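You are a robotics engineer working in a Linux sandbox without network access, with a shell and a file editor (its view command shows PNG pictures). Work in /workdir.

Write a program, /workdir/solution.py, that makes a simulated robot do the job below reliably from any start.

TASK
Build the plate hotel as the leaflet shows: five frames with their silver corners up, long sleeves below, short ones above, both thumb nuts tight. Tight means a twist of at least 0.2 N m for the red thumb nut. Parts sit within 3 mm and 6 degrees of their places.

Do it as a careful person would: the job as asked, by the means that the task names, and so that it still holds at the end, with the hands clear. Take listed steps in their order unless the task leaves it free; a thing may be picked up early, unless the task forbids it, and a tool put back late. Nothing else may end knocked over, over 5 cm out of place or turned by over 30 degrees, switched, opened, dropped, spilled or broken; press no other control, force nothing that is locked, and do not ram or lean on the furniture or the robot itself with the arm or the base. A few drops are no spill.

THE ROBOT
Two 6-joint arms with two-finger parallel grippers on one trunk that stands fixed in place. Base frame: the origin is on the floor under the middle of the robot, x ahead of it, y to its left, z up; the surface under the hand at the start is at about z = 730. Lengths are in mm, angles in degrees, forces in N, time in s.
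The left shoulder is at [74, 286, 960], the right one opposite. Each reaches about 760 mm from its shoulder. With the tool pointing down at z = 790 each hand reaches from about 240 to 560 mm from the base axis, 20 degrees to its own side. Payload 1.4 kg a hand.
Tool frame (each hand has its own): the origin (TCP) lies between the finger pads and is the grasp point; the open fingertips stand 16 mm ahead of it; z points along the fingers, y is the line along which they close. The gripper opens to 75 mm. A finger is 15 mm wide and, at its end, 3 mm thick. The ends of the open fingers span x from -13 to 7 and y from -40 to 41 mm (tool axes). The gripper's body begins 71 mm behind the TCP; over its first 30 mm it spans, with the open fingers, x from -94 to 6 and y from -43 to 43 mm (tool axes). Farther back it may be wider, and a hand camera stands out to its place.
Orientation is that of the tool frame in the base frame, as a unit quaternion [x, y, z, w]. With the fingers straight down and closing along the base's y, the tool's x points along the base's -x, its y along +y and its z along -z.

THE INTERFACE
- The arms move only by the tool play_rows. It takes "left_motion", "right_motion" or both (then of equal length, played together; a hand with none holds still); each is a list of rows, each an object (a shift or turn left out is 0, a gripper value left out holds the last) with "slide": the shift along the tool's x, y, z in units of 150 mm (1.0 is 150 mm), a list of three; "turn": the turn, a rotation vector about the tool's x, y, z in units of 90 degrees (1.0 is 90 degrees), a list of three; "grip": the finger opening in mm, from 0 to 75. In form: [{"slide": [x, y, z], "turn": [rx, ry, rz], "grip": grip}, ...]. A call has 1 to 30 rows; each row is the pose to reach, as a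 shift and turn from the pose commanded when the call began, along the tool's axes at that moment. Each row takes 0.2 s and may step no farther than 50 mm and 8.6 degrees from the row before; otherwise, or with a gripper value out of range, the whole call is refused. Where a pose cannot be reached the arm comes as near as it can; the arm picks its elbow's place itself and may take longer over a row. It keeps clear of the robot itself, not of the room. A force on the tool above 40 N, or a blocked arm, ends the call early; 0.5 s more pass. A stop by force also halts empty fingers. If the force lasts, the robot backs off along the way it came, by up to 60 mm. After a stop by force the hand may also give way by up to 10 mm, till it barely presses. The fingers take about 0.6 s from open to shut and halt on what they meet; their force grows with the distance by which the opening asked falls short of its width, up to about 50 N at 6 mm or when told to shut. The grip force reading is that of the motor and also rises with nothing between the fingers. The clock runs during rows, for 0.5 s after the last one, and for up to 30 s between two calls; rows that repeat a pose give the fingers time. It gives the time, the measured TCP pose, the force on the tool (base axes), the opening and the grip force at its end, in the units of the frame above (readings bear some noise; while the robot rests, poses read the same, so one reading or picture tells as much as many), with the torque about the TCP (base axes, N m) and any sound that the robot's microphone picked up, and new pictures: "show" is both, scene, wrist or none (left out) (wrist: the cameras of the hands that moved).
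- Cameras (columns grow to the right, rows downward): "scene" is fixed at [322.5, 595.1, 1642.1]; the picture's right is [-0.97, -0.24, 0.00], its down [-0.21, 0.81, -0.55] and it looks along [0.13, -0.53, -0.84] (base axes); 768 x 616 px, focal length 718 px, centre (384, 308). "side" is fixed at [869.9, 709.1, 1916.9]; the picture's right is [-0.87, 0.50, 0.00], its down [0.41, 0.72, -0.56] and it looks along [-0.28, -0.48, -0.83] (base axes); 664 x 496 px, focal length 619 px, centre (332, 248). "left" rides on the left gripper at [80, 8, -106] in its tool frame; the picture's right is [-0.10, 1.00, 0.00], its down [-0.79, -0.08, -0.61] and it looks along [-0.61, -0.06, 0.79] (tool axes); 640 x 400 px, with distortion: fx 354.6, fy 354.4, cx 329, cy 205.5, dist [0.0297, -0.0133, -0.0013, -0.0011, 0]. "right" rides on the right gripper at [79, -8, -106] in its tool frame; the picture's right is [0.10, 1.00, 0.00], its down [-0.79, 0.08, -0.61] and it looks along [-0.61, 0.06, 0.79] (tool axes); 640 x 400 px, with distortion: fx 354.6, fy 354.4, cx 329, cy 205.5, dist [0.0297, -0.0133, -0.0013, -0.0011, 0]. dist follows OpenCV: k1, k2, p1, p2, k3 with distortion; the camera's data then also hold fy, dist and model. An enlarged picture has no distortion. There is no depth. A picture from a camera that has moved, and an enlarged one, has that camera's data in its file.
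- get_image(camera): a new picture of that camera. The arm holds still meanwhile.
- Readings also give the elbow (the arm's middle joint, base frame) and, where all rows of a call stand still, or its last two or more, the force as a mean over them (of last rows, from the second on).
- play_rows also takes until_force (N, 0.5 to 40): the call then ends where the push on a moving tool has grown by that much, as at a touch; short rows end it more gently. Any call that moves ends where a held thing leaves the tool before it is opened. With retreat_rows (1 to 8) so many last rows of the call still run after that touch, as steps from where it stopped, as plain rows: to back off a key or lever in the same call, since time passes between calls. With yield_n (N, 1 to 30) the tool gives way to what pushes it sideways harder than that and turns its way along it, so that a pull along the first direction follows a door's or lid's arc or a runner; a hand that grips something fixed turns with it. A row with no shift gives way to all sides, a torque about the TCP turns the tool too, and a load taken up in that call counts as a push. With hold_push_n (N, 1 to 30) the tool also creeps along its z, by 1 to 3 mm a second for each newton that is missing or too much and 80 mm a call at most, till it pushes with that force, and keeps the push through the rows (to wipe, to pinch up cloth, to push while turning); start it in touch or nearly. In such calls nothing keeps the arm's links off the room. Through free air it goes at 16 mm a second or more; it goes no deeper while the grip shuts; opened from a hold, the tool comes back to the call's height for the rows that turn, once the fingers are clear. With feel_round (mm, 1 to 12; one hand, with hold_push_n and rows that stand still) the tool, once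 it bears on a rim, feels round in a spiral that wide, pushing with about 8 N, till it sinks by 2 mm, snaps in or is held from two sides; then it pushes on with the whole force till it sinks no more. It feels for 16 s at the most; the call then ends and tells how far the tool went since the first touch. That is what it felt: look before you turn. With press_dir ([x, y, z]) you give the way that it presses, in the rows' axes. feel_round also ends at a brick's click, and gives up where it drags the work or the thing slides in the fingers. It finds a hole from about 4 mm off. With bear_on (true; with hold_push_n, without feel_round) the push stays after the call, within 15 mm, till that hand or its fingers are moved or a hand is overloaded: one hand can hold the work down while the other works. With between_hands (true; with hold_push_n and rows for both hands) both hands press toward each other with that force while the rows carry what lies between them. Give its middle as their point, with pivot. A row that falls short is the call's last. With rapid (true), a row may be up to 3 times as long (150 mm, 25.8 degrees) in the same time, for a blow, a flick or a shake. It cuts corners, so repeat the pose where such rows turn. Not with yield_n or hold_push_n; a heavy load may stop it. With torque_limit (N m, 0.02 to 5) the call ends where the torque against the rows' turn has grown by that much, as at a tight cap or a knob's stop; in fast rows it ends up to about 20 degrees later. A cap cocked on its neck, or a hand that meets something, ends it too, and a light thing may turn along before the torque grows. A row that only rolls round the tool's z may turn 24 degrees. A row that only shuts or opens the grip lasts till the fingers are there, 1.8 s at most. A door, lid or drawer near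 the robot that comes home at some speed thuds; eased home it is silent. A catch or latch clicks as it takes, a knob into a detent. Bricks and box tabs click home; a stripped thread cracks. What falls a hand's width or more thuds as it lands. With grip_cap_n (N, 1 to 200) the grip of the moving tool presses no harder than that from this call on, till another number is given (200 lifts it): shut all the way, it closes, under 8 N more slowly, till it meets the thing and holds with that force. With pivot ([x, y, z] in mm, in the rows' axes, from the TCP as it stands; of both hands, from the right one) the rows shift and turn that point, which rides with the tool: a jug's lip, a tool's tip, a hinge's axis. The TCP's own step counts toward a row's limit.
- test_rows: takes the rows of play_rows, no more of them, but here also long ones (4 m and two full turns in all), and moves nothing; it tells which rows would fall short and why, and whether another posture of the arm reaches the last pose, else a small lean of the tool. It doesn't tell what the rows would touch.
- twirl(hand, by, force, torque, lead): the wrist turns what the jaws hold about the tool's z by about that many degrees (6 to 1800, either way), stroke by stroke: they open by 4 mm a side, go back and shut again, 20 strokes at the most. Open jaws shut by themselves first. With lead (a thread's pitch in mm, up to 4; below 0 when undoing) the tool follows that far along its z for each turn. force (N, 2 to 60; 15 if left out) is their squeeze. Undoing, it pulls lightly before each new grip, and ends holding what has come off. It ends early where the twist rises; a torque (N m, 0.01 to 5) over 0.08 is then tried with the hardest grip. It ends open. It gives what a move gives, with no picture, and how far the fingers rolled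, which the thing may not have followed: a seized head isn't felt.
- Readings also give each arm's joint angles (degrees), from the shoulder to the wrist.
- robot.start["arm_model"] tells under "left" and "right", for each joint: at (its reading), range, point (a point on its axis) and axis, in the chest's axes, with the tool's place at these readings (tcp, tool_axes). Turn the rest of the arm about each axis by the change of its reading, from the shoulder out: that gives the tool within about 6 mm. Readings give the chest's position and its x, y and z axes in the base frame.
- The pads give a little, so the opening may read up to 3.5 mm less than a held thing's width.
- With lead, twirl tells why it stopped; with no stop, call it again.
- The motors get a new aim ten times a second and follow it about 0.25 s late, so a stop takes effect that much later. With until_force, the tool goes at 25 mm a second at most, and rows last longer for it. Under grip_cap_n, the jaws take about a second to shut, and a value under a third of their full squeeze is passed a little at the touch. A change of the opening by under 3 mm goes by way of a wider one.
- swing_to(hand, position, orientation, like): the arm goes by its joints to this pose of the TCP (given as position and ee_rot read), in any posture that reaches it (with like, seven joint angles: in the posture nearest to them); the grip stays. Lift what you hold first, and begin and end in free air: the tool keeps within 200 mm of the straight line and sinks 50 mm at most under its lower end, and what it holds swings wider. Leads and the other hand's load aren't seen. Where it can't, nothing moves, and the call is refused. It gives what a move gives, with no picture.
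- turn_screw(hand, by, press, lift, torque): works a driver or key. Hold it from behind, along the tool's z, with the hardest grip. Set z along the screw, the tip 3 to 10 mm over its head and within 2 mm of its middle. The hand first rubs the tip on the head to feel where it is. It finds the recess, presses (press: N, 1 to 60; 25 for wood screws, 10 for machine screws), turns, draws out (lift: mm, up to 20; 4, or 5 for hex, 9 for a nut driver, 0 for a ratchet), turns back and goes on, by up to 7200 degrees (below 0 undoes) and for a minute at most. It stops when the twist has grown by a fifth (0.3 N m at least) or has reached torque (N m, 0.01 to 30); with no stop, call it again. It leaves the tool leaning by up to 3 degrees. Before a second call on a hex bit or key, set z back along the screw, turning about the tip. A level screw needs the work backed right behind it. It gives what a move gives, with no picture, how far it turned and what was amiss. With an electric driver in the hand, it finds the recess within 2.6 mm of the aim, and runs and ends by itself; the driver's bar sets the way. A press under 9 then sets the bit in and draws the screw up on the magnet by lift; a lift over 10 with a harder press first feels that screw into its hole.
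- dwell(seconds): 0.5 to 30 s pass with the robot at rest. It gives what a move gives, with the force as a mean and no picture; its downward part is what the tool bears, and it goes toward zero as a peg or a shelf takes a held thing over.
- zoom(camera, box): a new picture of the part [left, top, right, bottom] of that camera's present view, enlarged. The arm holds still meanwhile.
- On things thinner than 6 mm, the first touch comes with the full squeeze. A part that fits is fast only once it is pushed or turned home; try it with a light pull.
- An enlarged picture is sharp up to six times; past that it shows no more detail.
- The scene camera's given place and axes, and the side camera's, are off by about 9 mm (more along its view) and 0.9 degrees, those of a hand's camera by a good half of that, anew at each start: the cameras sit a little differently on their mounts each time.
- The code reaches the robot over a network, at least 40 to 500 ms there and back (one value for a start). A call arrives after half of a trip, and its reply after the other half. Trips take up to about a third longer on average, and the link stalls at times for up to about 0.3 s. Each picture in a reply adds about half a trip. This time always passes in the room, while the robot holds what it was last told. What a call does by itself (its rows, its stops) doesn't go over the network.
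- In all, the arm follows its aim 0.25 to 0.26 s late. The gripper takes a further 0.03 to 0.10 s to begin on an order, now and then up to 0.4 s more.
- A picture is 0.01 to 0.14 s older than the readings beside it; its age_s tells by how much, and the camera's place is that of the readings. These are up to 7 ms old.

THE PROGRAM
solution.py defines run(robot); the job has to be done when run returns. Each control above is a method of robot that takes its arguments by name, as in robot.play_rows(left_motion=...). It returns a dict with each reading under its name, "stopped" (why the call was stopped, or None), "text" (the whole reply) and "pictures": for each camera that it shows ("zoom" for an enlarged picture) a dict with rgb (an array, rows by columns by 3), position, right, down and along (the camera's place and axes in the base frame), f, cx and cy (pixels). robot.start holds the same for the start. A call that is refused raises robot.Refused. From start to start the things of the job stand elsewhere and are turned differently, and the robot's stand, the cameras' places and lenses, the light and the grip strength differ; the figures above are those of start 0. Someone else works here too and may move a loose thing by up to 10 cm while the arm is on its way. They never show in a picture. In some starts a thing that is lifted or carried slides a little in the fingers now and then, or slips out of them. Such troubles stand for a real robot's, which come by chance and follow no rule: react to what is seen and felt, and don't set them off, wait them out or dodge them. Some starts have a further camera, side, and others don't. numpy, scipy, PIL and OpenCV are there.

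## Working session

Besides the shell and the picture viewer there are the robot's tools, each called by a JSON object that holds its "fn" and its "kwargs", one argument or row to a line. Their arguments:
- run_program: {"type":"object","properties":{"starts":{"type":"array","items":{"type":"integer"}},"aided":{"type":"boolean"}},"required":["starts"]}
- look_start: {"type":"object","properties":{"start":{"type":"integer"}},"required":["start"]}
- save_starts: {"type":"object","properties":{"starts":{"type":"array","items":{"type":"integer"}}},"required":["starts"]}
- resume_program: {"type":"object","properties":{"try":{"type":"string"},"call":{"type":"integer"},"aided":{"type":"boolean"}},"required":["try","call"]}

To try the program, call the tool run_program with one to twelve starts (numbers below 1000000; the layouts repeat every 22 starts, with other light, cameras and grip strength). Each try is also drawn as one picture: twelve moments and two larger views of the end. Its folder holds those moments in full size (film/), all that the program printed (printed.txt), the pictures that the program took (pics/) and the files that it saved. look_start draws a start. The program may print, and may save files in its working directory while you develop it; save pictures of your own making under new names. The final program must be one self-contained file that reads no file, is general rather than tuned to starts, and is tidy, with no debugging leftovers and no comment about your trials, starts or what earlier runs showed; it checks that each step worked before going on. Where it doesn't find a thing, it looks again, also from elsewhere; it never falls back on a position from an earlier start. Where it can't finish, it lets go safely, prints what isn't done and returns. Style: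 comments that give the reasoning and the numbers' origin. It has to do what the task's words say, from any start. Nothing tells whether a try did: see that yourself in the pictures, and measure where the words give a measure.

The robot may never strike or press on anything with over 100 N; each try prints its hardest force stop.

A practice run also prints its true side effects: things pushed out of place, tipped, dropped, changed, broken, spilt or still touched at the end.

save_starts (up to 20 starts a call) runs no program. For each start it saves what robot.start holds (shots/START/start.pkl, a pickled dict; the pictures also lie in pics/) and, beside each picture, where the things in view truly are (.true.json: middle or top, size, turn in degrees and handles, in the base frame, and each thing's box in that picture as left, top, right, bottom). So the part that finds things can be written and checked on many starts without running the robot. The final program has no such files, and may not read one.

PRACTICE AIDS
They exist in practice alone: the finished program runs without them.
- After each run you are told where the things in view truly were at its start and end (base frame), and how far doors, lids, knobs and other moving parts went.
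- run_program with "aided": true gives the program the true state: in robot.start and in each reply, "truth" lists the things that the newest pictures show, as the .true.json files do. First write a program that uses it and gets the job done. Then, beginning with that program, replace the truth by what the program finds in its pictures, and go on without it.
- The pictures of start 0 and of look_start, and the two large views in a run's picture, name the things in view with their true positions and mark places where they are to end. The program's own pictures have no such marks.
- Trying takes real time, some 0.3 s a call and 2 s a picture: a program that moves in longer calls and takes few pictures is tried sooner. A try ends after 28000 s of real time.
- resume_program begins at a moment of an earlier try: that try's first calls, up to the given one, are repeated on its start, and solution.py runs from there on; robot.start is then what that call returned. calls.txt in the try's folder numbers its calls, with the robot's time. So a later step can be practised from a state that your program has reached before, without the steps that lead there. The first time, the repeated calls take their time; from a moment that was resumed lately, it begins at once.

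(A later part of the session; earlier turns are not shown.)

{"fn": "run_program", "kwargs": {
  "starts": [2244,2245,2250,2253,2254,2255,2256,2260,2261,2262]
}}

```text
start 2244: the program ran to its end; ended at 1682 s after 866 calls; force stops 0; side effects: none; picture: runs/041_start2244/film.png
truly, at the start (base frame, mm): hotel base middle [638.0, 54.0, 837.0], turned 76.0 degrees; plate frame middle [684.0, 301.0, 739.0], turned -90.0 degrees; long sleeve middle [474.0, 42.0, 739.0], turned 89.0 degrees; long sleeve middle [417.0, 16.0, 756.0], turned -110.0 degrees; plate frame middle [721.0, -195.0, 739.0], turned 27.0 degrees; long sleeve middle [387.0, -194.0, 750.0], turned 87.0 degrees; long sleeve middle [534.0, -347.0, 750.0], turned -47.0 degrees; plate frame middle [526.0, 324.0, 739.0], turned -70.0 degrees; short sleeve middle [297.0, 244.0, 742.0], turned -33.0 degrees; short sleeve middle [350.0, -211.0, 742.0], turned 166.0 degrees; plate frame middle [490.0, -168.0, 739.0], turned 85.0 degrees; short sleeve middle [325.0, 42.0, 742.0], turned -148.0 degrees; short sleeve middle [327.0, -4.0, 742.0], turned 162.0 degrees; plate frame middle [383.0, 280.0, 739.0], turned -90.0 degrees; red thumb nut middle [440.0, -314.0, 738.0], turned -56.0 degrees; red thumb nut middle [381.0, -139.0, 738.0], turned 159.0 degrees
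truly, at the end (base frame, mm): hotel base middle [523.0, 73.0, 837.0], turned 90.0 degrees; plate frame middle [524.0, 73.0, 893.0], turned -90.0 degrees; long sleeve middle [523.0, 158.0, 828.0], turned 57.0 degrees; long sleeve middle [522.0, 157.0, 776.0], turned -86.0 degrees; plate frame middle [524.0, 74.0, 929.0], turned 90.0 degrees; long sleeve middle [525.0, -11.0, 828.0], turned 101.0 degrees; long sleeve middle [524.0, -11.0, 776.0], turned -10.0 degrees; plate frame middle [523.0, 73.0, 805.0], turned -89.0 degrees; short sleeve middle [525.0, -10.0, 908.0], turned -69.0 degrees; short sleeve middle [525.0, -11.0, 872.0], turned 167.0 degrees; plate frame middle [524.0, 74.0, 857.0], turned 90.0 degrees; short sleeve middle [523.0, 157.0, 908.0], turned -166.0 degrees; plate frame middle [524.0, 73.0, 753.0], turned -90.0 degrees; red thumb nut middle [524.0, -11.0, 940.0], turned -48.0 degrees; red thumb nut middle [523.0, 157.0, 940.0], turned 170.0 degrees; spray bottle middle [600.0, 650.0, 1035.0], turned -20.0 degrees
truly, parts that move: spray bottle trigger turns from 0 (shut) to 20 (open) degrees: -0 at the start, -0 to -0 on the way, -0 at the end
At 286 s: the frame is not where it was.
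The plate hotel is built and both thumb nuts are tight.

start 2245: the program ran to its end; ended at 1910 s after 900 calls; force stops 0; side effects: none; picture: runs/041_start2245/film.png
truly, at the start (base frame, mm): hotel base middle [555.0, 30.0, 837.0], turned -90.0 degrees; plate frame middle [643.0, 346.0, 739.0], turned -103.0 degrees; long sleeve middle [683.0, 48.0, 750.0], turned -3.0 degrees; long sleeve middle [317.0, -10.0, 750.0], turned -54.0 degrees; plate frame middle [756.0, -170.0, 739.0], turned -49.0 degrees; long sleeve middle [480.0, 101.0, 750.0], turned -1.0 degrees; long sleeve middle [474.0, -49.0, 739.0], turned 93.0 degrees; plate frame middle [510.0, 301.0, 739.0], turned -88.0 degrees; short sleeve middle [436.0, -129.0, 742.0], turned -41.0 degrees; short sleeve middle [380.0, 97.0, 748.0], turned -30.0 degrees; plate frame middle [536.0, -248.0, 739.0], turned -87.0 degrees; short sleeve middle [643.0, 100.0, 742.0], turned 139.0 degrees; short sleeve middle [326.0, -99.0, 742.0], turned -60.0 degrees; plate frame middle [383.0, 263.0, 739.0], turned -81.0 degrees; red thumb nut middle [348.0, -221.0, 738.0], turned 51.0 degrees; red thumb nut middle [437.0, -244.0, 738.0], turned 107.0 degrees
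truly, at the end (base frame, mm): hotel base middle [555.0, 30.0, 837.0], turned -90.0 degrees; plate frame middle [556.0, 30.0, 893.0], turned -90.0 degrees; long sleeve middle [555.0, -54.0, 776.0], turned -76.0 degrees; long sleeve middle [555.0, 114.0, 776.0], turned -28.0 degrees; plate frame middle [555.0, 30.0, 929.0], turned -90.0 degrees; long sleeve middle [555.0, 114.0, 828.0], turned 7.0 degrees; long sleeve middle [554.0, -54.0, 828.0], turned -163.0 degrees; plate frame middle [555.0, 29.0, 805.0], turned -90.0 degrees; short sleeve middle [555.0, -54.0, 908.0], turned -39.0 degrees; short sleeve middle [555.0, 114.0, 908.0], turned 27.0 degrees; plate frame middle [555.0, 30.0, 857.0], turned -90.0 degrees; short sleeve middle [555.0, 114.0, 872.0], turned -178.0 degrees; short sleeve middle [555.0, -54.0, 872.0], turned -85.0 degrees; plate frame middle [556.0, 30.0, 753.0], turned -90.0 degrees; red thumb nut middle [555.0, 114.0, 939.0], turned 41.0 degrees; red thumb nut middle [555.0, -54.0, 939.0], turned 85.0 degrees
truly, parts that move: spray bottle trigger turns from 0 (shut) to 20 (open) degrees: -0 at the start, -0 to -0 on the way, -0 at the end
The plate hotel is built and both thumb nuts are tight.

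start 2250: the program ran to its end; ended at 1839 s after 879 calls; force stops 0; side effects: none; picture: runs/041_start2250/film.png
truly, at the start (base frame, mm): hotel base middle [498.0, 18.0, 837.0], turned -86.0 degrees; plate frame middle [585.0, 283.0, 739.0], turned -95.0 degrees; long sleeve middle [598.0, 17.0, 750.0], turned 104.0 degrees; long sleeve middle [333.0, -179.0, 750.0], turned -90.0 degrees; plate frame middle [588.0, -240.0, 739.0], turned 84.0 degrees; long sleeve middle [683.0, -85.0, 750.0], turned 113.0 degrees; long sleeve middle [627.0, -31.0, 750.0], turned 28.0 degrees; plate frame middle [459.0, 256.0, 739.0], turned -86.0 degrees; short sleeve middle [418.0, 60.0, 739.0], turned -90.0 degrees; short sleeve middle [276.0, 79.0, 742.0], turned -117.0 degrees; plate frame middle [442.0, -282.0, 739.0], turned -99.0 degrees; short sleeve middle [275.0, -135.0, 742.0], turned 73.0 degrees; short sleeve middle [348.0, 2.0, 748.0], turned -114.0 degrees; plate frame middle [340.0, 278.0, 739.0], turned -90.0 degrees; red thumb nut middle [364.0, -125.0, 738.0], turned -30.0 degrees; red thumb nut middle [312.0, -317.0, 738.0], turned -65.0 degrees
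truly, at the end (base frame, mm): hotel base middle [498.0, 19.0, 837.0], turned -86.0 degrees; plate frame middle [498.0, 18.0, 929.0], turned -86.0 degrees; long sleeve middle [492.0, 103.0, 828.0], turned 104.0 degrees; long sleeve middle [503.0, -66.0, 828.0], turned -100.0 degrees; plate frame middle [498.0, 19.0, 857.0], turned 94.0 degrees; long sleeve middle [502.0, -65.0, 776.0], turned 124.0 degrees; long sleeve middle [493.0, 102.0, 776.0], turned 91.0 degrees; plate frame middle [498.0, 19.0, 805.0], turned -86.0 degrees; short sleeve middle [503.0, -65.0, 908.0], turned 174.0 degrees; short sleeve middle [493.0, 103.0, 872.0], turned -66.0 degrees; plate frame middle [498.0, 19.0, 753.0], turned -87.0 degrees; short sleeve middle [503.0, -65.0, 872.0], turned 34.0 degrees; short sleeve middle [493.0, 103.0, 908.0], turned -107.0 degrees; plate frame middle [498.0, 19.0, 893.0], turned -86.0 degrees; red thumb nut middle [493.0, 102.0, 940.0], turned -25.0 degrees; red thumb nut middle [503.0, -65.0, 940.0], turned 2.0 degrees
At 629 s: the frame has slipped out.
The plate hotel is built and both thumb nuts are tight.

start 2253: the program ran to its end; ended at 1586 s after 851 calls; force stops 0; side effects: none; picture: runs/041_start2253/film.png
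truly, at the start (base frame, mm): hotel base middle [454.0, 6.0, 837.0], turned -90.0 degrees; plate frame middle [539.0, 243.0, 739.0], turned -85.0 degrees; long sleeve middle [552.0, -61.0, 750.0], turned 6.0 degrees; long sleeve middle [315.0, 80.0, 756.0], turned 40.0 degrees; plate frame middle [688.0, -276.0, 739.0], turned 72.0 degrees; long sleeve middle [582.0, 18.0, 750.0], turned 32.0 degrees; long sleeve middle [323.0, -147.0, 750.0], turned -149.0 degrees; plate frame middle [405.0, 304.0, 739.0], turned -86.0 degrees; short sleeve middle [367.0, -21.0, 742.0], turned -81.0 degrees; short sleeve middle [228.0, 103.0, 742.0], turned 135.0 degrees; plate frame middle [405.0, -220.0, 739.0], turned -89.0 degrees; short sleeve middle [259.0, -235.0, 742.0], turned 166.0 degrees; short sleeve middle [597.0, -61.0, 742.0], turned -68.0 degrees; plate frame middle [278.0, 267.0, 739.0], turned -85.0 degrees; red thumb nut middle [590.0, -124.0, 738.0], turned 159.0 degrees; red thumb nut middle [312.0, -202.0, 738.0], turned -153.0 degrees
truly, at the end (base frame, mm): hotel base middle [454.0, 6.0, 837.0], turned -90.0 degrees; plate frame middle [455.0, 6.0, 857.0], turned -90.0 degrees; long sleeve middle [454.0, -78.0, 828.0], turned -23.0 degrees; long sleeve middle [454.0, 91.0, 776.0], turned 53.0 degrees; plate frame middle [455.0, 7.0, 893.0], turned 90.0 degrees; long sleeve middle [454.0, 91.0, 828.0], turned 54.0 degrees; long sleeve middle [454.0, -78.0, 776.0], turned -164.0 degrees; plate frame middle [455.0, 6.0, 805.0], turned -90.0 degrees; short sleeve middle [455.0, 91.0, 908.0], turned -109.0 degrees; short sleeve middle [455.0, -77.0, 908.0], turned 21.0 degrees; plate frame middle [455.0, 6.0, 753.0], turned -90.0 degrees; short sleeve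 middle [454.0, 91.0, 872.0], turned -152.0 degrees; short sleeve middle [454.0, -78.0, 872.0], turned -77.0 degrees; plate frame middle [455.0, 7.0, 929.0], turned -90.0 degrees; red thumb nut middle [454.0, -78.0, 940.0], turned 148.0 degrees; red thumb nut middle [454.0, 90.0, 940.0], turned -142.0 degrees
At 277 s: the frame is not where it was.
The plate hotel is built and both thumb nuts are tight.

start 2254: the program ran to its end; ended at 1668 s after 857 calls; force stops 0; side effects: none; picture: runs/041_start2254/film.png
truly, at the start (base frame, mm): hotel base middle [568.0, -3.0, 837.0], turned -91.0 degrees; plate frame middle [644.0, 218.0, 739.0], turned -92.0 degrees; long sleeve middle [329.0, -56.0, 750.0], turned -50.0 degrees; long sleeve middle [429.0, -58.0, 756.0], turned 143.0 degrees; plate frame middle [663.0, -245.0, 739.0], turned 110.0 degrees; long sleeve middle [458.0, 124.0, 750.0], turned 139.0 degrees; long sleeve middle [433.0, -177.0, 750.0], turned 117.0 degrees; plate frame middle [517.0, 269.0, 739.0], turned -86.0 degrees; short sleeve middle [420.0, 30.0, 748.0], turned 98.0 degrees; short sleeve middle [484.0, 74.0, 742.0], turned -111.0 degrees; plate frame middle [494.0, -355.0, 739.0], turned -90.0 degrees; short sleeve middle [552.0, -191.0, 742.0], turned -93.0 degrees; short sleeve middle [325.0, -130.0, 742.0], turned -33.0 degrees; plate frame middle [383.0, 230.0, 739.0], turned -90.0 degrees; red thumb nut middle [378.0, -293.0, 738.0], turned -19.0 degrees; red thumb nut middle [373.0, -345.0, 738.0], turned 13.0 degrees
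truly, at the end (base frame, mm): hotel base middle [568.0, -3.0, 837.0], turned -91.0 degrees; plate frame middle [569.0, -3.0, 857.0], turned -91.0 degrees; long sleeve middle [567.0, -87.0, 828.0], turned -70.0 degrees; long sleeve middle [570.0, 82.0, 828.0], turned -168.0 degrees; plate frame middle [569.0, -2.0, 893.0], turned 89.0 degrees; long sleeve middle [570.0, 81.0, 776.0], turned 132.0 degrees; long sleeve middle [567.0, -87.0, 776.0], turned 123.0 degrees; plate frame middle [569.0, -3.0, 805.0], turned -91.0 degrees; short sleeve middle [570.0, 81.0, 908.0], turned 111.0 degrees; short sleeve middle [570.0, 81.0, 872.0], turned -106.0 degrees; plate frame middle [569.0, -2.0, 929.0], turned -91.0 degrees; short sleeve middle [567.0, -86.0, 872.0], turned -82.0 degrees; short sleeve middle [567.0, -87.0, 908.0], turned -57.0 degrees; plate frame middle [569.0, -3.0, 753.0], turned -91.0 degrees; red thumb nut middle [570.0, 81.0, 940.0], turned -3.0 degrees; red thumb nut middle [567.0, -87.0, 940.0], turned 3.0 degrees
truly, parts that move: spray bottle trigger turns from 0 (shut) to 20 (open) degrees: -0 at the start, -0 to -0 on the way, -0 at the end
At 374 s: the fingers missed the frame.
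The plate hotel is built and both thumb nuts are tight.

start 2255: the program ran to its end; ended at 1722 s after 837 calls; force stops 0; side effects: none; picture: runs/041_start2255/film.png
truly, at the start (base frame, mm): hotel base middle [480.0, -31.0, 837.0], turned -90.0 degrees; plate frame middle [573.0, 227.0, 739.0], turned -87.0 degrees; long sleeve middle [385.0, -146.0, 750.0], turned -86.0 degrees; long sleeve middle [625.0, 1.0, 750.0], turned -38.0 degrees; plate frame middle [708.0, -283.0, 739.0], turned 12.0 degrees; long sleeve middle [275.0, -153.0, 750.0], turned -122.0 degrees; long sleeve middle [434.0, 104.0, 750.0], turned 152.0 degrees; plate frame middle [457.0, 232.0, 739.0], turned -91.0 degrees; short sleeve middle [486.0, 101.0, 742.0], turned 138.0 degrees; short sleeve middle [290.0, 102.0, 742.0], turned -95.0 degrees; plate frame middle [473.0, -266.0, 739.0], turned -89.0 degrees; short sleeve middle [569.0, 42.0, 742.0], turned -68.0 degrees; short sleeve middle [350.0, -197.0, 742.0], turned 43.0 degrees; plate frame middle [335.0, 230.0, 739.0], turned -86.0 degrees; red thumb nut middle [408.0, -431.0, 738.0], turned 26.0 degrees; red thumb nut middle [325.0, -265.0, 738.0], turned 61.0 degrees
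truly, at the end (base frame, mm): hotel base middle [480.0, -31.0, 837.0], turned -91.0 degrees; plate frame middle [480.0, -31.0, 857.0], turned -90.0 degrees; long sleeve middle [479.0, -115.0, 776.0], turned -88.0 degrees; long sleeve middle [479.0, -115.0, 828.0], turned -87.0 degrees; plate frame middle [481.0, -30.0, 929.0], turned 89.0 degrees; long sleeve middle [481.0, 54.0, 828.0], turned -94.0 degrees; long sleeve middle [481.0, 53.0, 776.0], turned 144.0 degrees; plate frame middle [481.0, -31.0, 805.0], turned -90.0 degrees; short sleeve middle [482.0, 53.0, 872.0], turned 178.0 degrees; short sleeve middle [481.0, 53.0, 908.0], turned -55.0 degrees; plate frame middle [480.0, -31.0, 753.0], turned -90.0 degrees; short sleeve middle [479.0, -115.0, 908.0], turned -113.0 degrees; short sleeve middle [479.0, -115.0, 872.0], turned 33.0 degrees; plate frame middle [481.0, -31.0, 893.0], turned -91.0 degrees; red thumb nut middle [479.0, -115.0, 940.0], turned 45.0 degrees; red thumb nut middle [481.0, 53.0, 940.0], turned 70.0 degrees
truly, parts that move: spray bottle trigger turns from 0 (shut) to 20 (open) degrees: -0 at the start, -0 to -0 on the way, -0 at the end
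At 616 s: the frame has been moved.
The plate hotel is built and both thumb nuts are tight.

start 2256: the program ran to its end; ended at 1861 s after 895 calls; force stops 0; side effects: none; picture: runs/041_start2256/film.png
truly, at the start (base frame, mm): hotel base middle [583.0, 40.0, 837.0], turned -9.0 degrees; plate frame middle [627.0, 324.0, 739.0], turned -94.0 degrees; long sleeve middle [676.0, 136.0, 750.0], turned 30.0 degrees; long sleeve middle [509.0, -65.0, 750.0], turned -31.0 degrees; plate frame middle [701.0, -285.0, 739.0], turned 64.0 degrees; long sleeve middle [559.0, -127.0, 750.0], turned -130.0 degrees; long sleeve middle [422.0, -11.0, 756.0], turned -84.0 degrees; plate frame middle [507.0, 282.0, 739.0], turned -91.0 degrees; short sleeve middle [357.0, 169.0, 742.0], turned -96.0 degrees; short sleeve middle [348.0, -71.0, 739.0], turned 102.0 degrees; plate frame middle [428.0, -338.0, 739.0], turned -138.0 degrees; short sleeve middle [449.0, -122.0, 742.0], turned 6.0 degrees; short sleeve middle [512.0, -109.0, 742.0], turned -97.0 degrees; plate frame middle [379.0, 304.0, 739.0], turned 96.0 degrees; red thumb nut middle [378.0, -197.0, 738.0], turned 5.0 degrees; red thumb nut middle [358.0, -114.0, 738.0], turned -126.0 degrees
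truly, at the end (base frame, mm): hotel base middle [560.0, 18.0, 837.0], turned -83.0 degrees; plate frame middle [561.0, 19.0, 929.0], turned -83.0 degrees; long sleeve middle [551.0, 102.0, 776.0], turned 21.0 degrees; long sleeve middle [570.0, -65.0, 828.0], turned -46.0 degrees; plate frame middle [561.0, 18.0, 893.0], turned 97.0 degrees; long sleeve middle [570.0, -65.0, 776.0], turned -140.0 degrees; long sleeve middle [551.0, 102.0, 828.0], turned -77.0 degrees; plate frame middle [561.0, 18.0, 857.0], turned -83.0 degrees; short sleeve middle [551.0, 102.0, 872.0], turned -96.0 degrees; short sleeve middle [551.0, 102.0, 908.0], turned -34.0 degrees; plate frame middle [560.0, 18.0, 805.0], turned -83.0 degrees; short sleeve middle [571.0, -65.0, 908.0], turned 6.0 degrees; short sleeve middle [570.0, -65.0, 872.0], turned -110.0 degrees; plate frame middle [560.0, 18.0, 753.0], turned 97.0 degrees; red thumb nut middle [570.0, -65.0, 940.0], turned -24.0 degrees; red thumb nut middle [551.0, 102.0, 940.0], turned -115.0 degrees
truly, parts that move: spray bottle trigger turns from 0 (shut) to 20 (open) degrees: -0 at the start, -0 to -0 on the way, -0 at the end; drawer slides from 0 (shut) to 475 (open) mm: 0 at the start, 0 to 0 on the way, 0 at the end
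At 82 s: stopped in row 8 (right hand): the held thing left the tool; the commanded pose is now the measured one.
The plate hotel is built and both thumb nuts are tight.

start 2260: the program ran to its end; ended at 1800 s after 868 calls; force stops 0; side effects: none; picture: runs/041_start2260/film.png
truly, at the start (base frame, mm): hotel base middle [582.0, -12.0, 837.0], turned 26.0 degrees; plate frame middle [658.0, 278.0, 739.0], turned -89.0 degrees; long sleeve middle [419.0, -101.0, 750.0], turned 40.0 degrees; long sleeve middle [683.0, 120.0, 750.0], turned 85.0 degrees; plate frame middle [683.0, -233.0, 739.0], turned -44.0 degrees; long sleeve middle [357.0, -163.0, 750.0], turned -83.0 degrees; long sleeve middle [335.0, 167.0, 750.0], turned 109.0 degrees; plate frame middle [501.0, 210.0, 739.0], turned -90.0 degrees; short sleeve middle [600.0, 128.0, 742.0], turned 8.0 degrees; short sleeve middle [371.0, -236.0, 742.0], turned -65.0 degrees; plate frame middle [507.0, -259.0, 739.0], turned -84.0 degrees; short sleeve middle [331.0, -322.0, 742.0], turned 24.0 degrees; short sleeve middle [389.0, 36.0, 748.0], turned -123.0 degrees; plate frame middle [381.0, 313.0, 739.0], turned -90.0 degrees; red thumb nut middle [379.0, -298.0, 738.0], turned 124.0 degrees; red thumb nut middle [364.0, -372.0, 738.0], turned 139.0 degrees
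truly, at the end (base frame, mm): hotel base middle [550.0, -25.0, 837.0], turned 83.0 degrees; plate frame middle [550.0, -25.0, 893.0], turned -97.0 degrees; long sleeve middle [539.0, -108.0, 828.0], turned 23.0 degrees; long sleeve middle [561.0, 58.0, 776.0], turned 91.0 degrees; plate frame middle [550.0, -24.0, 929.0], turned -97.0 degrees; long sleeve middle [539.0, -108.0, 776.0], turned -86.0 degrees; long sleeve middle [561.0, 59.0, 828.0], turned 123.0 degrees; plate frame middle [550.0, -25.0, 857.0], turned -97.0 degrees; short sleeve middle [561.0, 59.0, 872.0], turned 1.0 degrees; short sleeve middle [540.0, -108.0, 908.0], turned -55.0 degrees; plate frame middle [550.0, -25.0, 753.0], turned -97.0 degrees; short sleeve middle [539.0, -108.0, 872.0], turned 98.0 degrees; short sleeve middle [560.0, 58.0, 908.0], turned -110.0 degrees; plate frame middle [550.0, -25.0, 805.0], turned -97.0 degrees; red thumb nut middle [561.0, 59.0, 940.0], turned 137.0 degrees; red thumb nut middle [539.0, -108.0, 940.0], turned 154.0 degrees
The plate hotel is built and both thumb nuts are tight.

start 2261: the program ran to its end; ended at 1840 s after 904 calls; force stops 0; side effects: none; picture: runs/041_start2261/film.png
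truly, at the start (base frame, mm): hotel base middle [496.0, -51.0, 837.0], turned -82.0 degrees; plate frame middle [605.0, 208.0, 739.0], turned -97.0 degrees; long sleeve middle [366.0, -84.0, 756.0], turned 15.0 degrees; long sleeve middle [476.0, 89.0, 750.0], turned -70.0 degrees; plate frame middle [689.0, -226.0, 739.0], turned -13.0 degrees; long sleeve middle [353.0, 61.0, 756.0], turned -145.0 degrees; long sleeve middle [620.0, -73.0, 750.0], turned -3.0 degrees; plate frame middle [468.0, 224.0, 739.0], turned -85.0 degrees; short sleeve middle [261.0, -188.0, 742.0], turned 176.0 degrees; short sleeve middle [378.0, -207.0, 742.0], turned 84.0 degrees; plate frame middle [476.0, -356.0, 739.0], turned 64.0 degrees; short sleeve middle [656.0, 42.0, 742.0], turned -83.0 degrees; short sleeve middle [283.0, -312.0, 742.0], turned 84.0 degrees; plate frame middle [334.0, 243.0, 739.0], turned -94.0 degrees; red thumb nut middle [311.0, -236.0, 738.0], turned -174.0 degrees; red thumb nut middle [291.0, -52.0, 738.0], turned 144.0 degrees
truly, at the end (base frame, mm): hotel base middle [496.0, -51.0, 837.0], turned -83.0 degrees; plate frame middle [496.0, -51.0, 857.0], turned -83.0 degrees; long sleeve middle [506.0, -135.0, 776.0], turned -4.0 degrees; long sleeve middle [485.0, 33.0, 776.0], turned -59.0 degrees; plate frame middle [496.0, -51.0, 929.0], turned -82.0 degrees; long sleeve middle [485.0, 32.0, 828.0], turned -137.0 degrees; long sleeve middle [506.0, -135.0, 828.0], turned 25.0 degrees; plate frame middle [495.0, -51.0, 805.0], turned -83.0 degrees; short sleeve middle [485.0, 32.0, 908.0], turned -140.0 degrees; short sleeve middle [506.0, -135.0, 872.0], turned 88.0 degrees; plate frame middle [496.0, -51.0, 753.0], turned 98.0 degrees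; short sleeve middle [485.0, 32.0, 872.0], turned -92.0 degrees; short sleeve middle [506.0, -135.0, 908.0], turned 33.0 degrees; plate frame middle [496.0, -51.0, 893.0], turned -83.0 degrees; red thumb nut middle [507.0, -134.0, 940.0], turned 127.0 degrees; red thumb nut middle [485.0, 32.0, 940.0], turned 145.0 degrees
At 800 s: stopped in row 10 (left hand): the held thing left the tool; the commanded pose is now the measured one.
The plate hotel is built and both thumb nuts are tight.

start 2262: the program ran to its end; ended at 1505 s after 807 calls; force stops 0; side effects: none; picture: runs/041_start2262/film.png
truly, at the start (base frame, mm): hotel base middle [464.0, 30.0, 837.0], turned -93.0 degrees; plate frame middle [636.0, 311.0, 739.0], turned -81.0 degrees; long sleeve middle [379.0, -116.0, 750.0], turned 33.0 degrees; long sleeve middle [599.0, 43.0, 750.0], turned 80.0 degrees; plate frame middle [666.0, -283.0, 739.0], turned 168.0 degrees; long sleeve middle [413.0, 160.0, 750.0], turned -89.0 degrees; long sleeve middle [585.0, 129.0, 750.0], turned 173.0 degrees; plate frame middle [433.0, 353.0, 739.0], turned -92.0 degrees; short sleeve middle [312.0, 170.0, 742.0], turned 150.0 degrees; short sleeve middle [540.0, 193.0, 742.0], turned -120.0 degrees; plate frame middle [436.0, -247.0, 739.0], turned -93.0 degrees; short sleeve middle [280.0, 15.0, 742.0], turned -141.0 degrees; short sleeve middle [327.0, -139.0, 742.0], turned 173.0 degrees; plate frame middle [308.0, 313.0, 739.0], turned 82.0 degrees; red thumb nut middle [327.0, -246.0, 738.0], turned -13.0 degrees; red thumb nut middle [351.0, -182.0, 738.0], turned -15.0 degrees
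truly, at the end (base frame, mm): hotel base middle [464.0, 30.0, 837.0], turned -93.0 degrees; plate frame middle [464.0, 30.0, 857.0], turned -93.0 degrees; long sleeve middle [460.0, -53.0, 776.0], turned 36.0 degrees; long sleeve middle [459.0, -54.0, 828.0], turned 35.0 degrees; plate frame middle [464.0, 31.0, 929.0], turned -93.0 degrees; long sleeve middle [467.0, 115.0, 828.0], turned -91.0 degrees; long sleeve middle [468.0, 114.0, 776.0], turned 168.0 degrees; plate frame middle [463.0, 30.0, 753.0], turned -93.0 degrees; short sleeve middle [468.0, 114.0, 908.0], turned -178.0 degrees; short sleeve middle [467.0, 115.0, 872.0], turned -129.0 degrees; plate frame middle [464.0, 31.0, 805.0], turned -93.0 degrees; short sleeve middle [460.0, -53.0, 872.0], turned 179.0 degrees; short sleeve middle [460.0, -53.0, 908.0], turned 158.0 degrees; plate frame middle [464.0, 30.0, 893.0], turned 87.0 degrees; red thumb nut middle [468.0, 114.0, 940.0], turned -1.0 degrees; red thumb nut middle [460.0, -54.0, 940.0], turned -40.0 degrees
The plate hotel is built and both thumb nuts are tight.
```

```bash
cd /workdir; cmp solution.py final_v2.py && echo same; python3 - <<'EOF'
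from PIL import Image
import glob,os
W=Image.new('RGB',(1800,1250))
def last(d): return sorted(glob.glob(d+'/film/*.png'))[-1]
a=Image.open(last('runs/041_start2244'));print(a.size);W.paste(a.resize((int(a.width*600/a.height),600)),(0,0))
b=Image.open('runs/041_start2244/film.png').crop((0,600,1280,1000));W.paste(b.resize((1000,312)),(800,0))
fs=sorted(glob.glob('runs/041_start2244/pics/*_zoom.png'),key=lambda f:int(os.path.basename(f).split('_')[0]))
for i,f in enumerate(fs[-2:]): W.paste(Image.open(f).resize((380,280)),(800+400*i,320))
for i,(s,t) in enumerate((('2250',629),('2256',82),('2261',800))):
    d='runs/041_start'+s
    calls=[l.split() for l in open(d+'/calls.txt') if l[0].isdigit()]
    k=sum(1 for c in calls if c[3] in('get_image','zoom') and float(c[1])<=t+.6)
    ps=sorted([f for f in glob.glob(d+'/pics/*.png') if not os.path.basename(f).startswith('000')],key=lambda f:int(os.path.basename(f).split('_')[0]))
    after=next(f for f in ps[k:] if 'scene' in f);print(s,ps[k-1],after)
    W.paste(Image.open(ps[k-1]).resize((400,250)),(600*i,605));W.paste(Image.open(after).resize((490,390)),(600*i,860))
W.save('/tmp/m2.png')
EOF
```

```text
same
(640, 400)
2250 runs/041_start2250/pics/397_left.png runs/041_start2250/pics/404_scene.png
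2256 runs/041_start2256/pics/041_right.png runs/041_start2256/pics/058_scene.png
2261 runs/041_start2261/pics/511_left.png runs/041_start2261/pics/518_scene.png
```

View /tmp/m2.png

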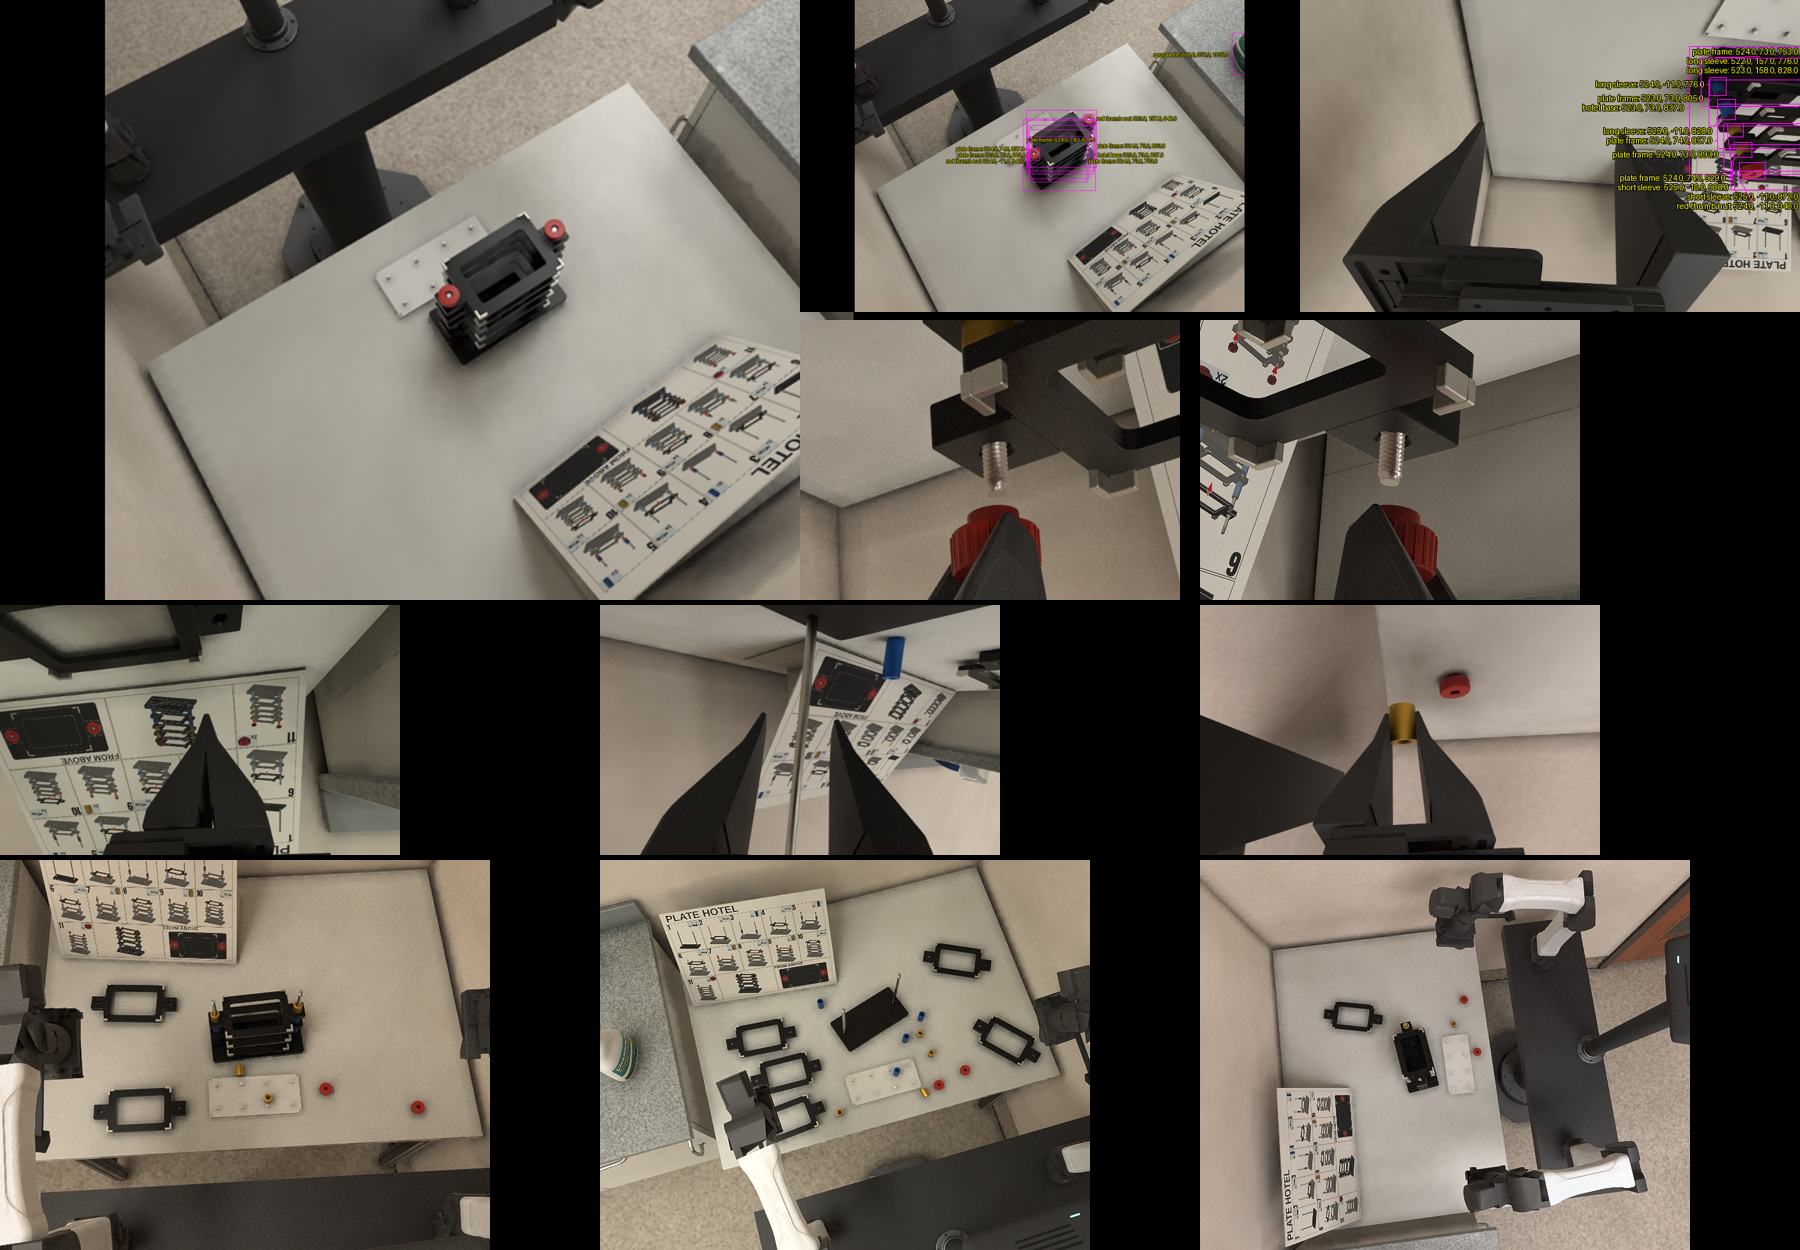

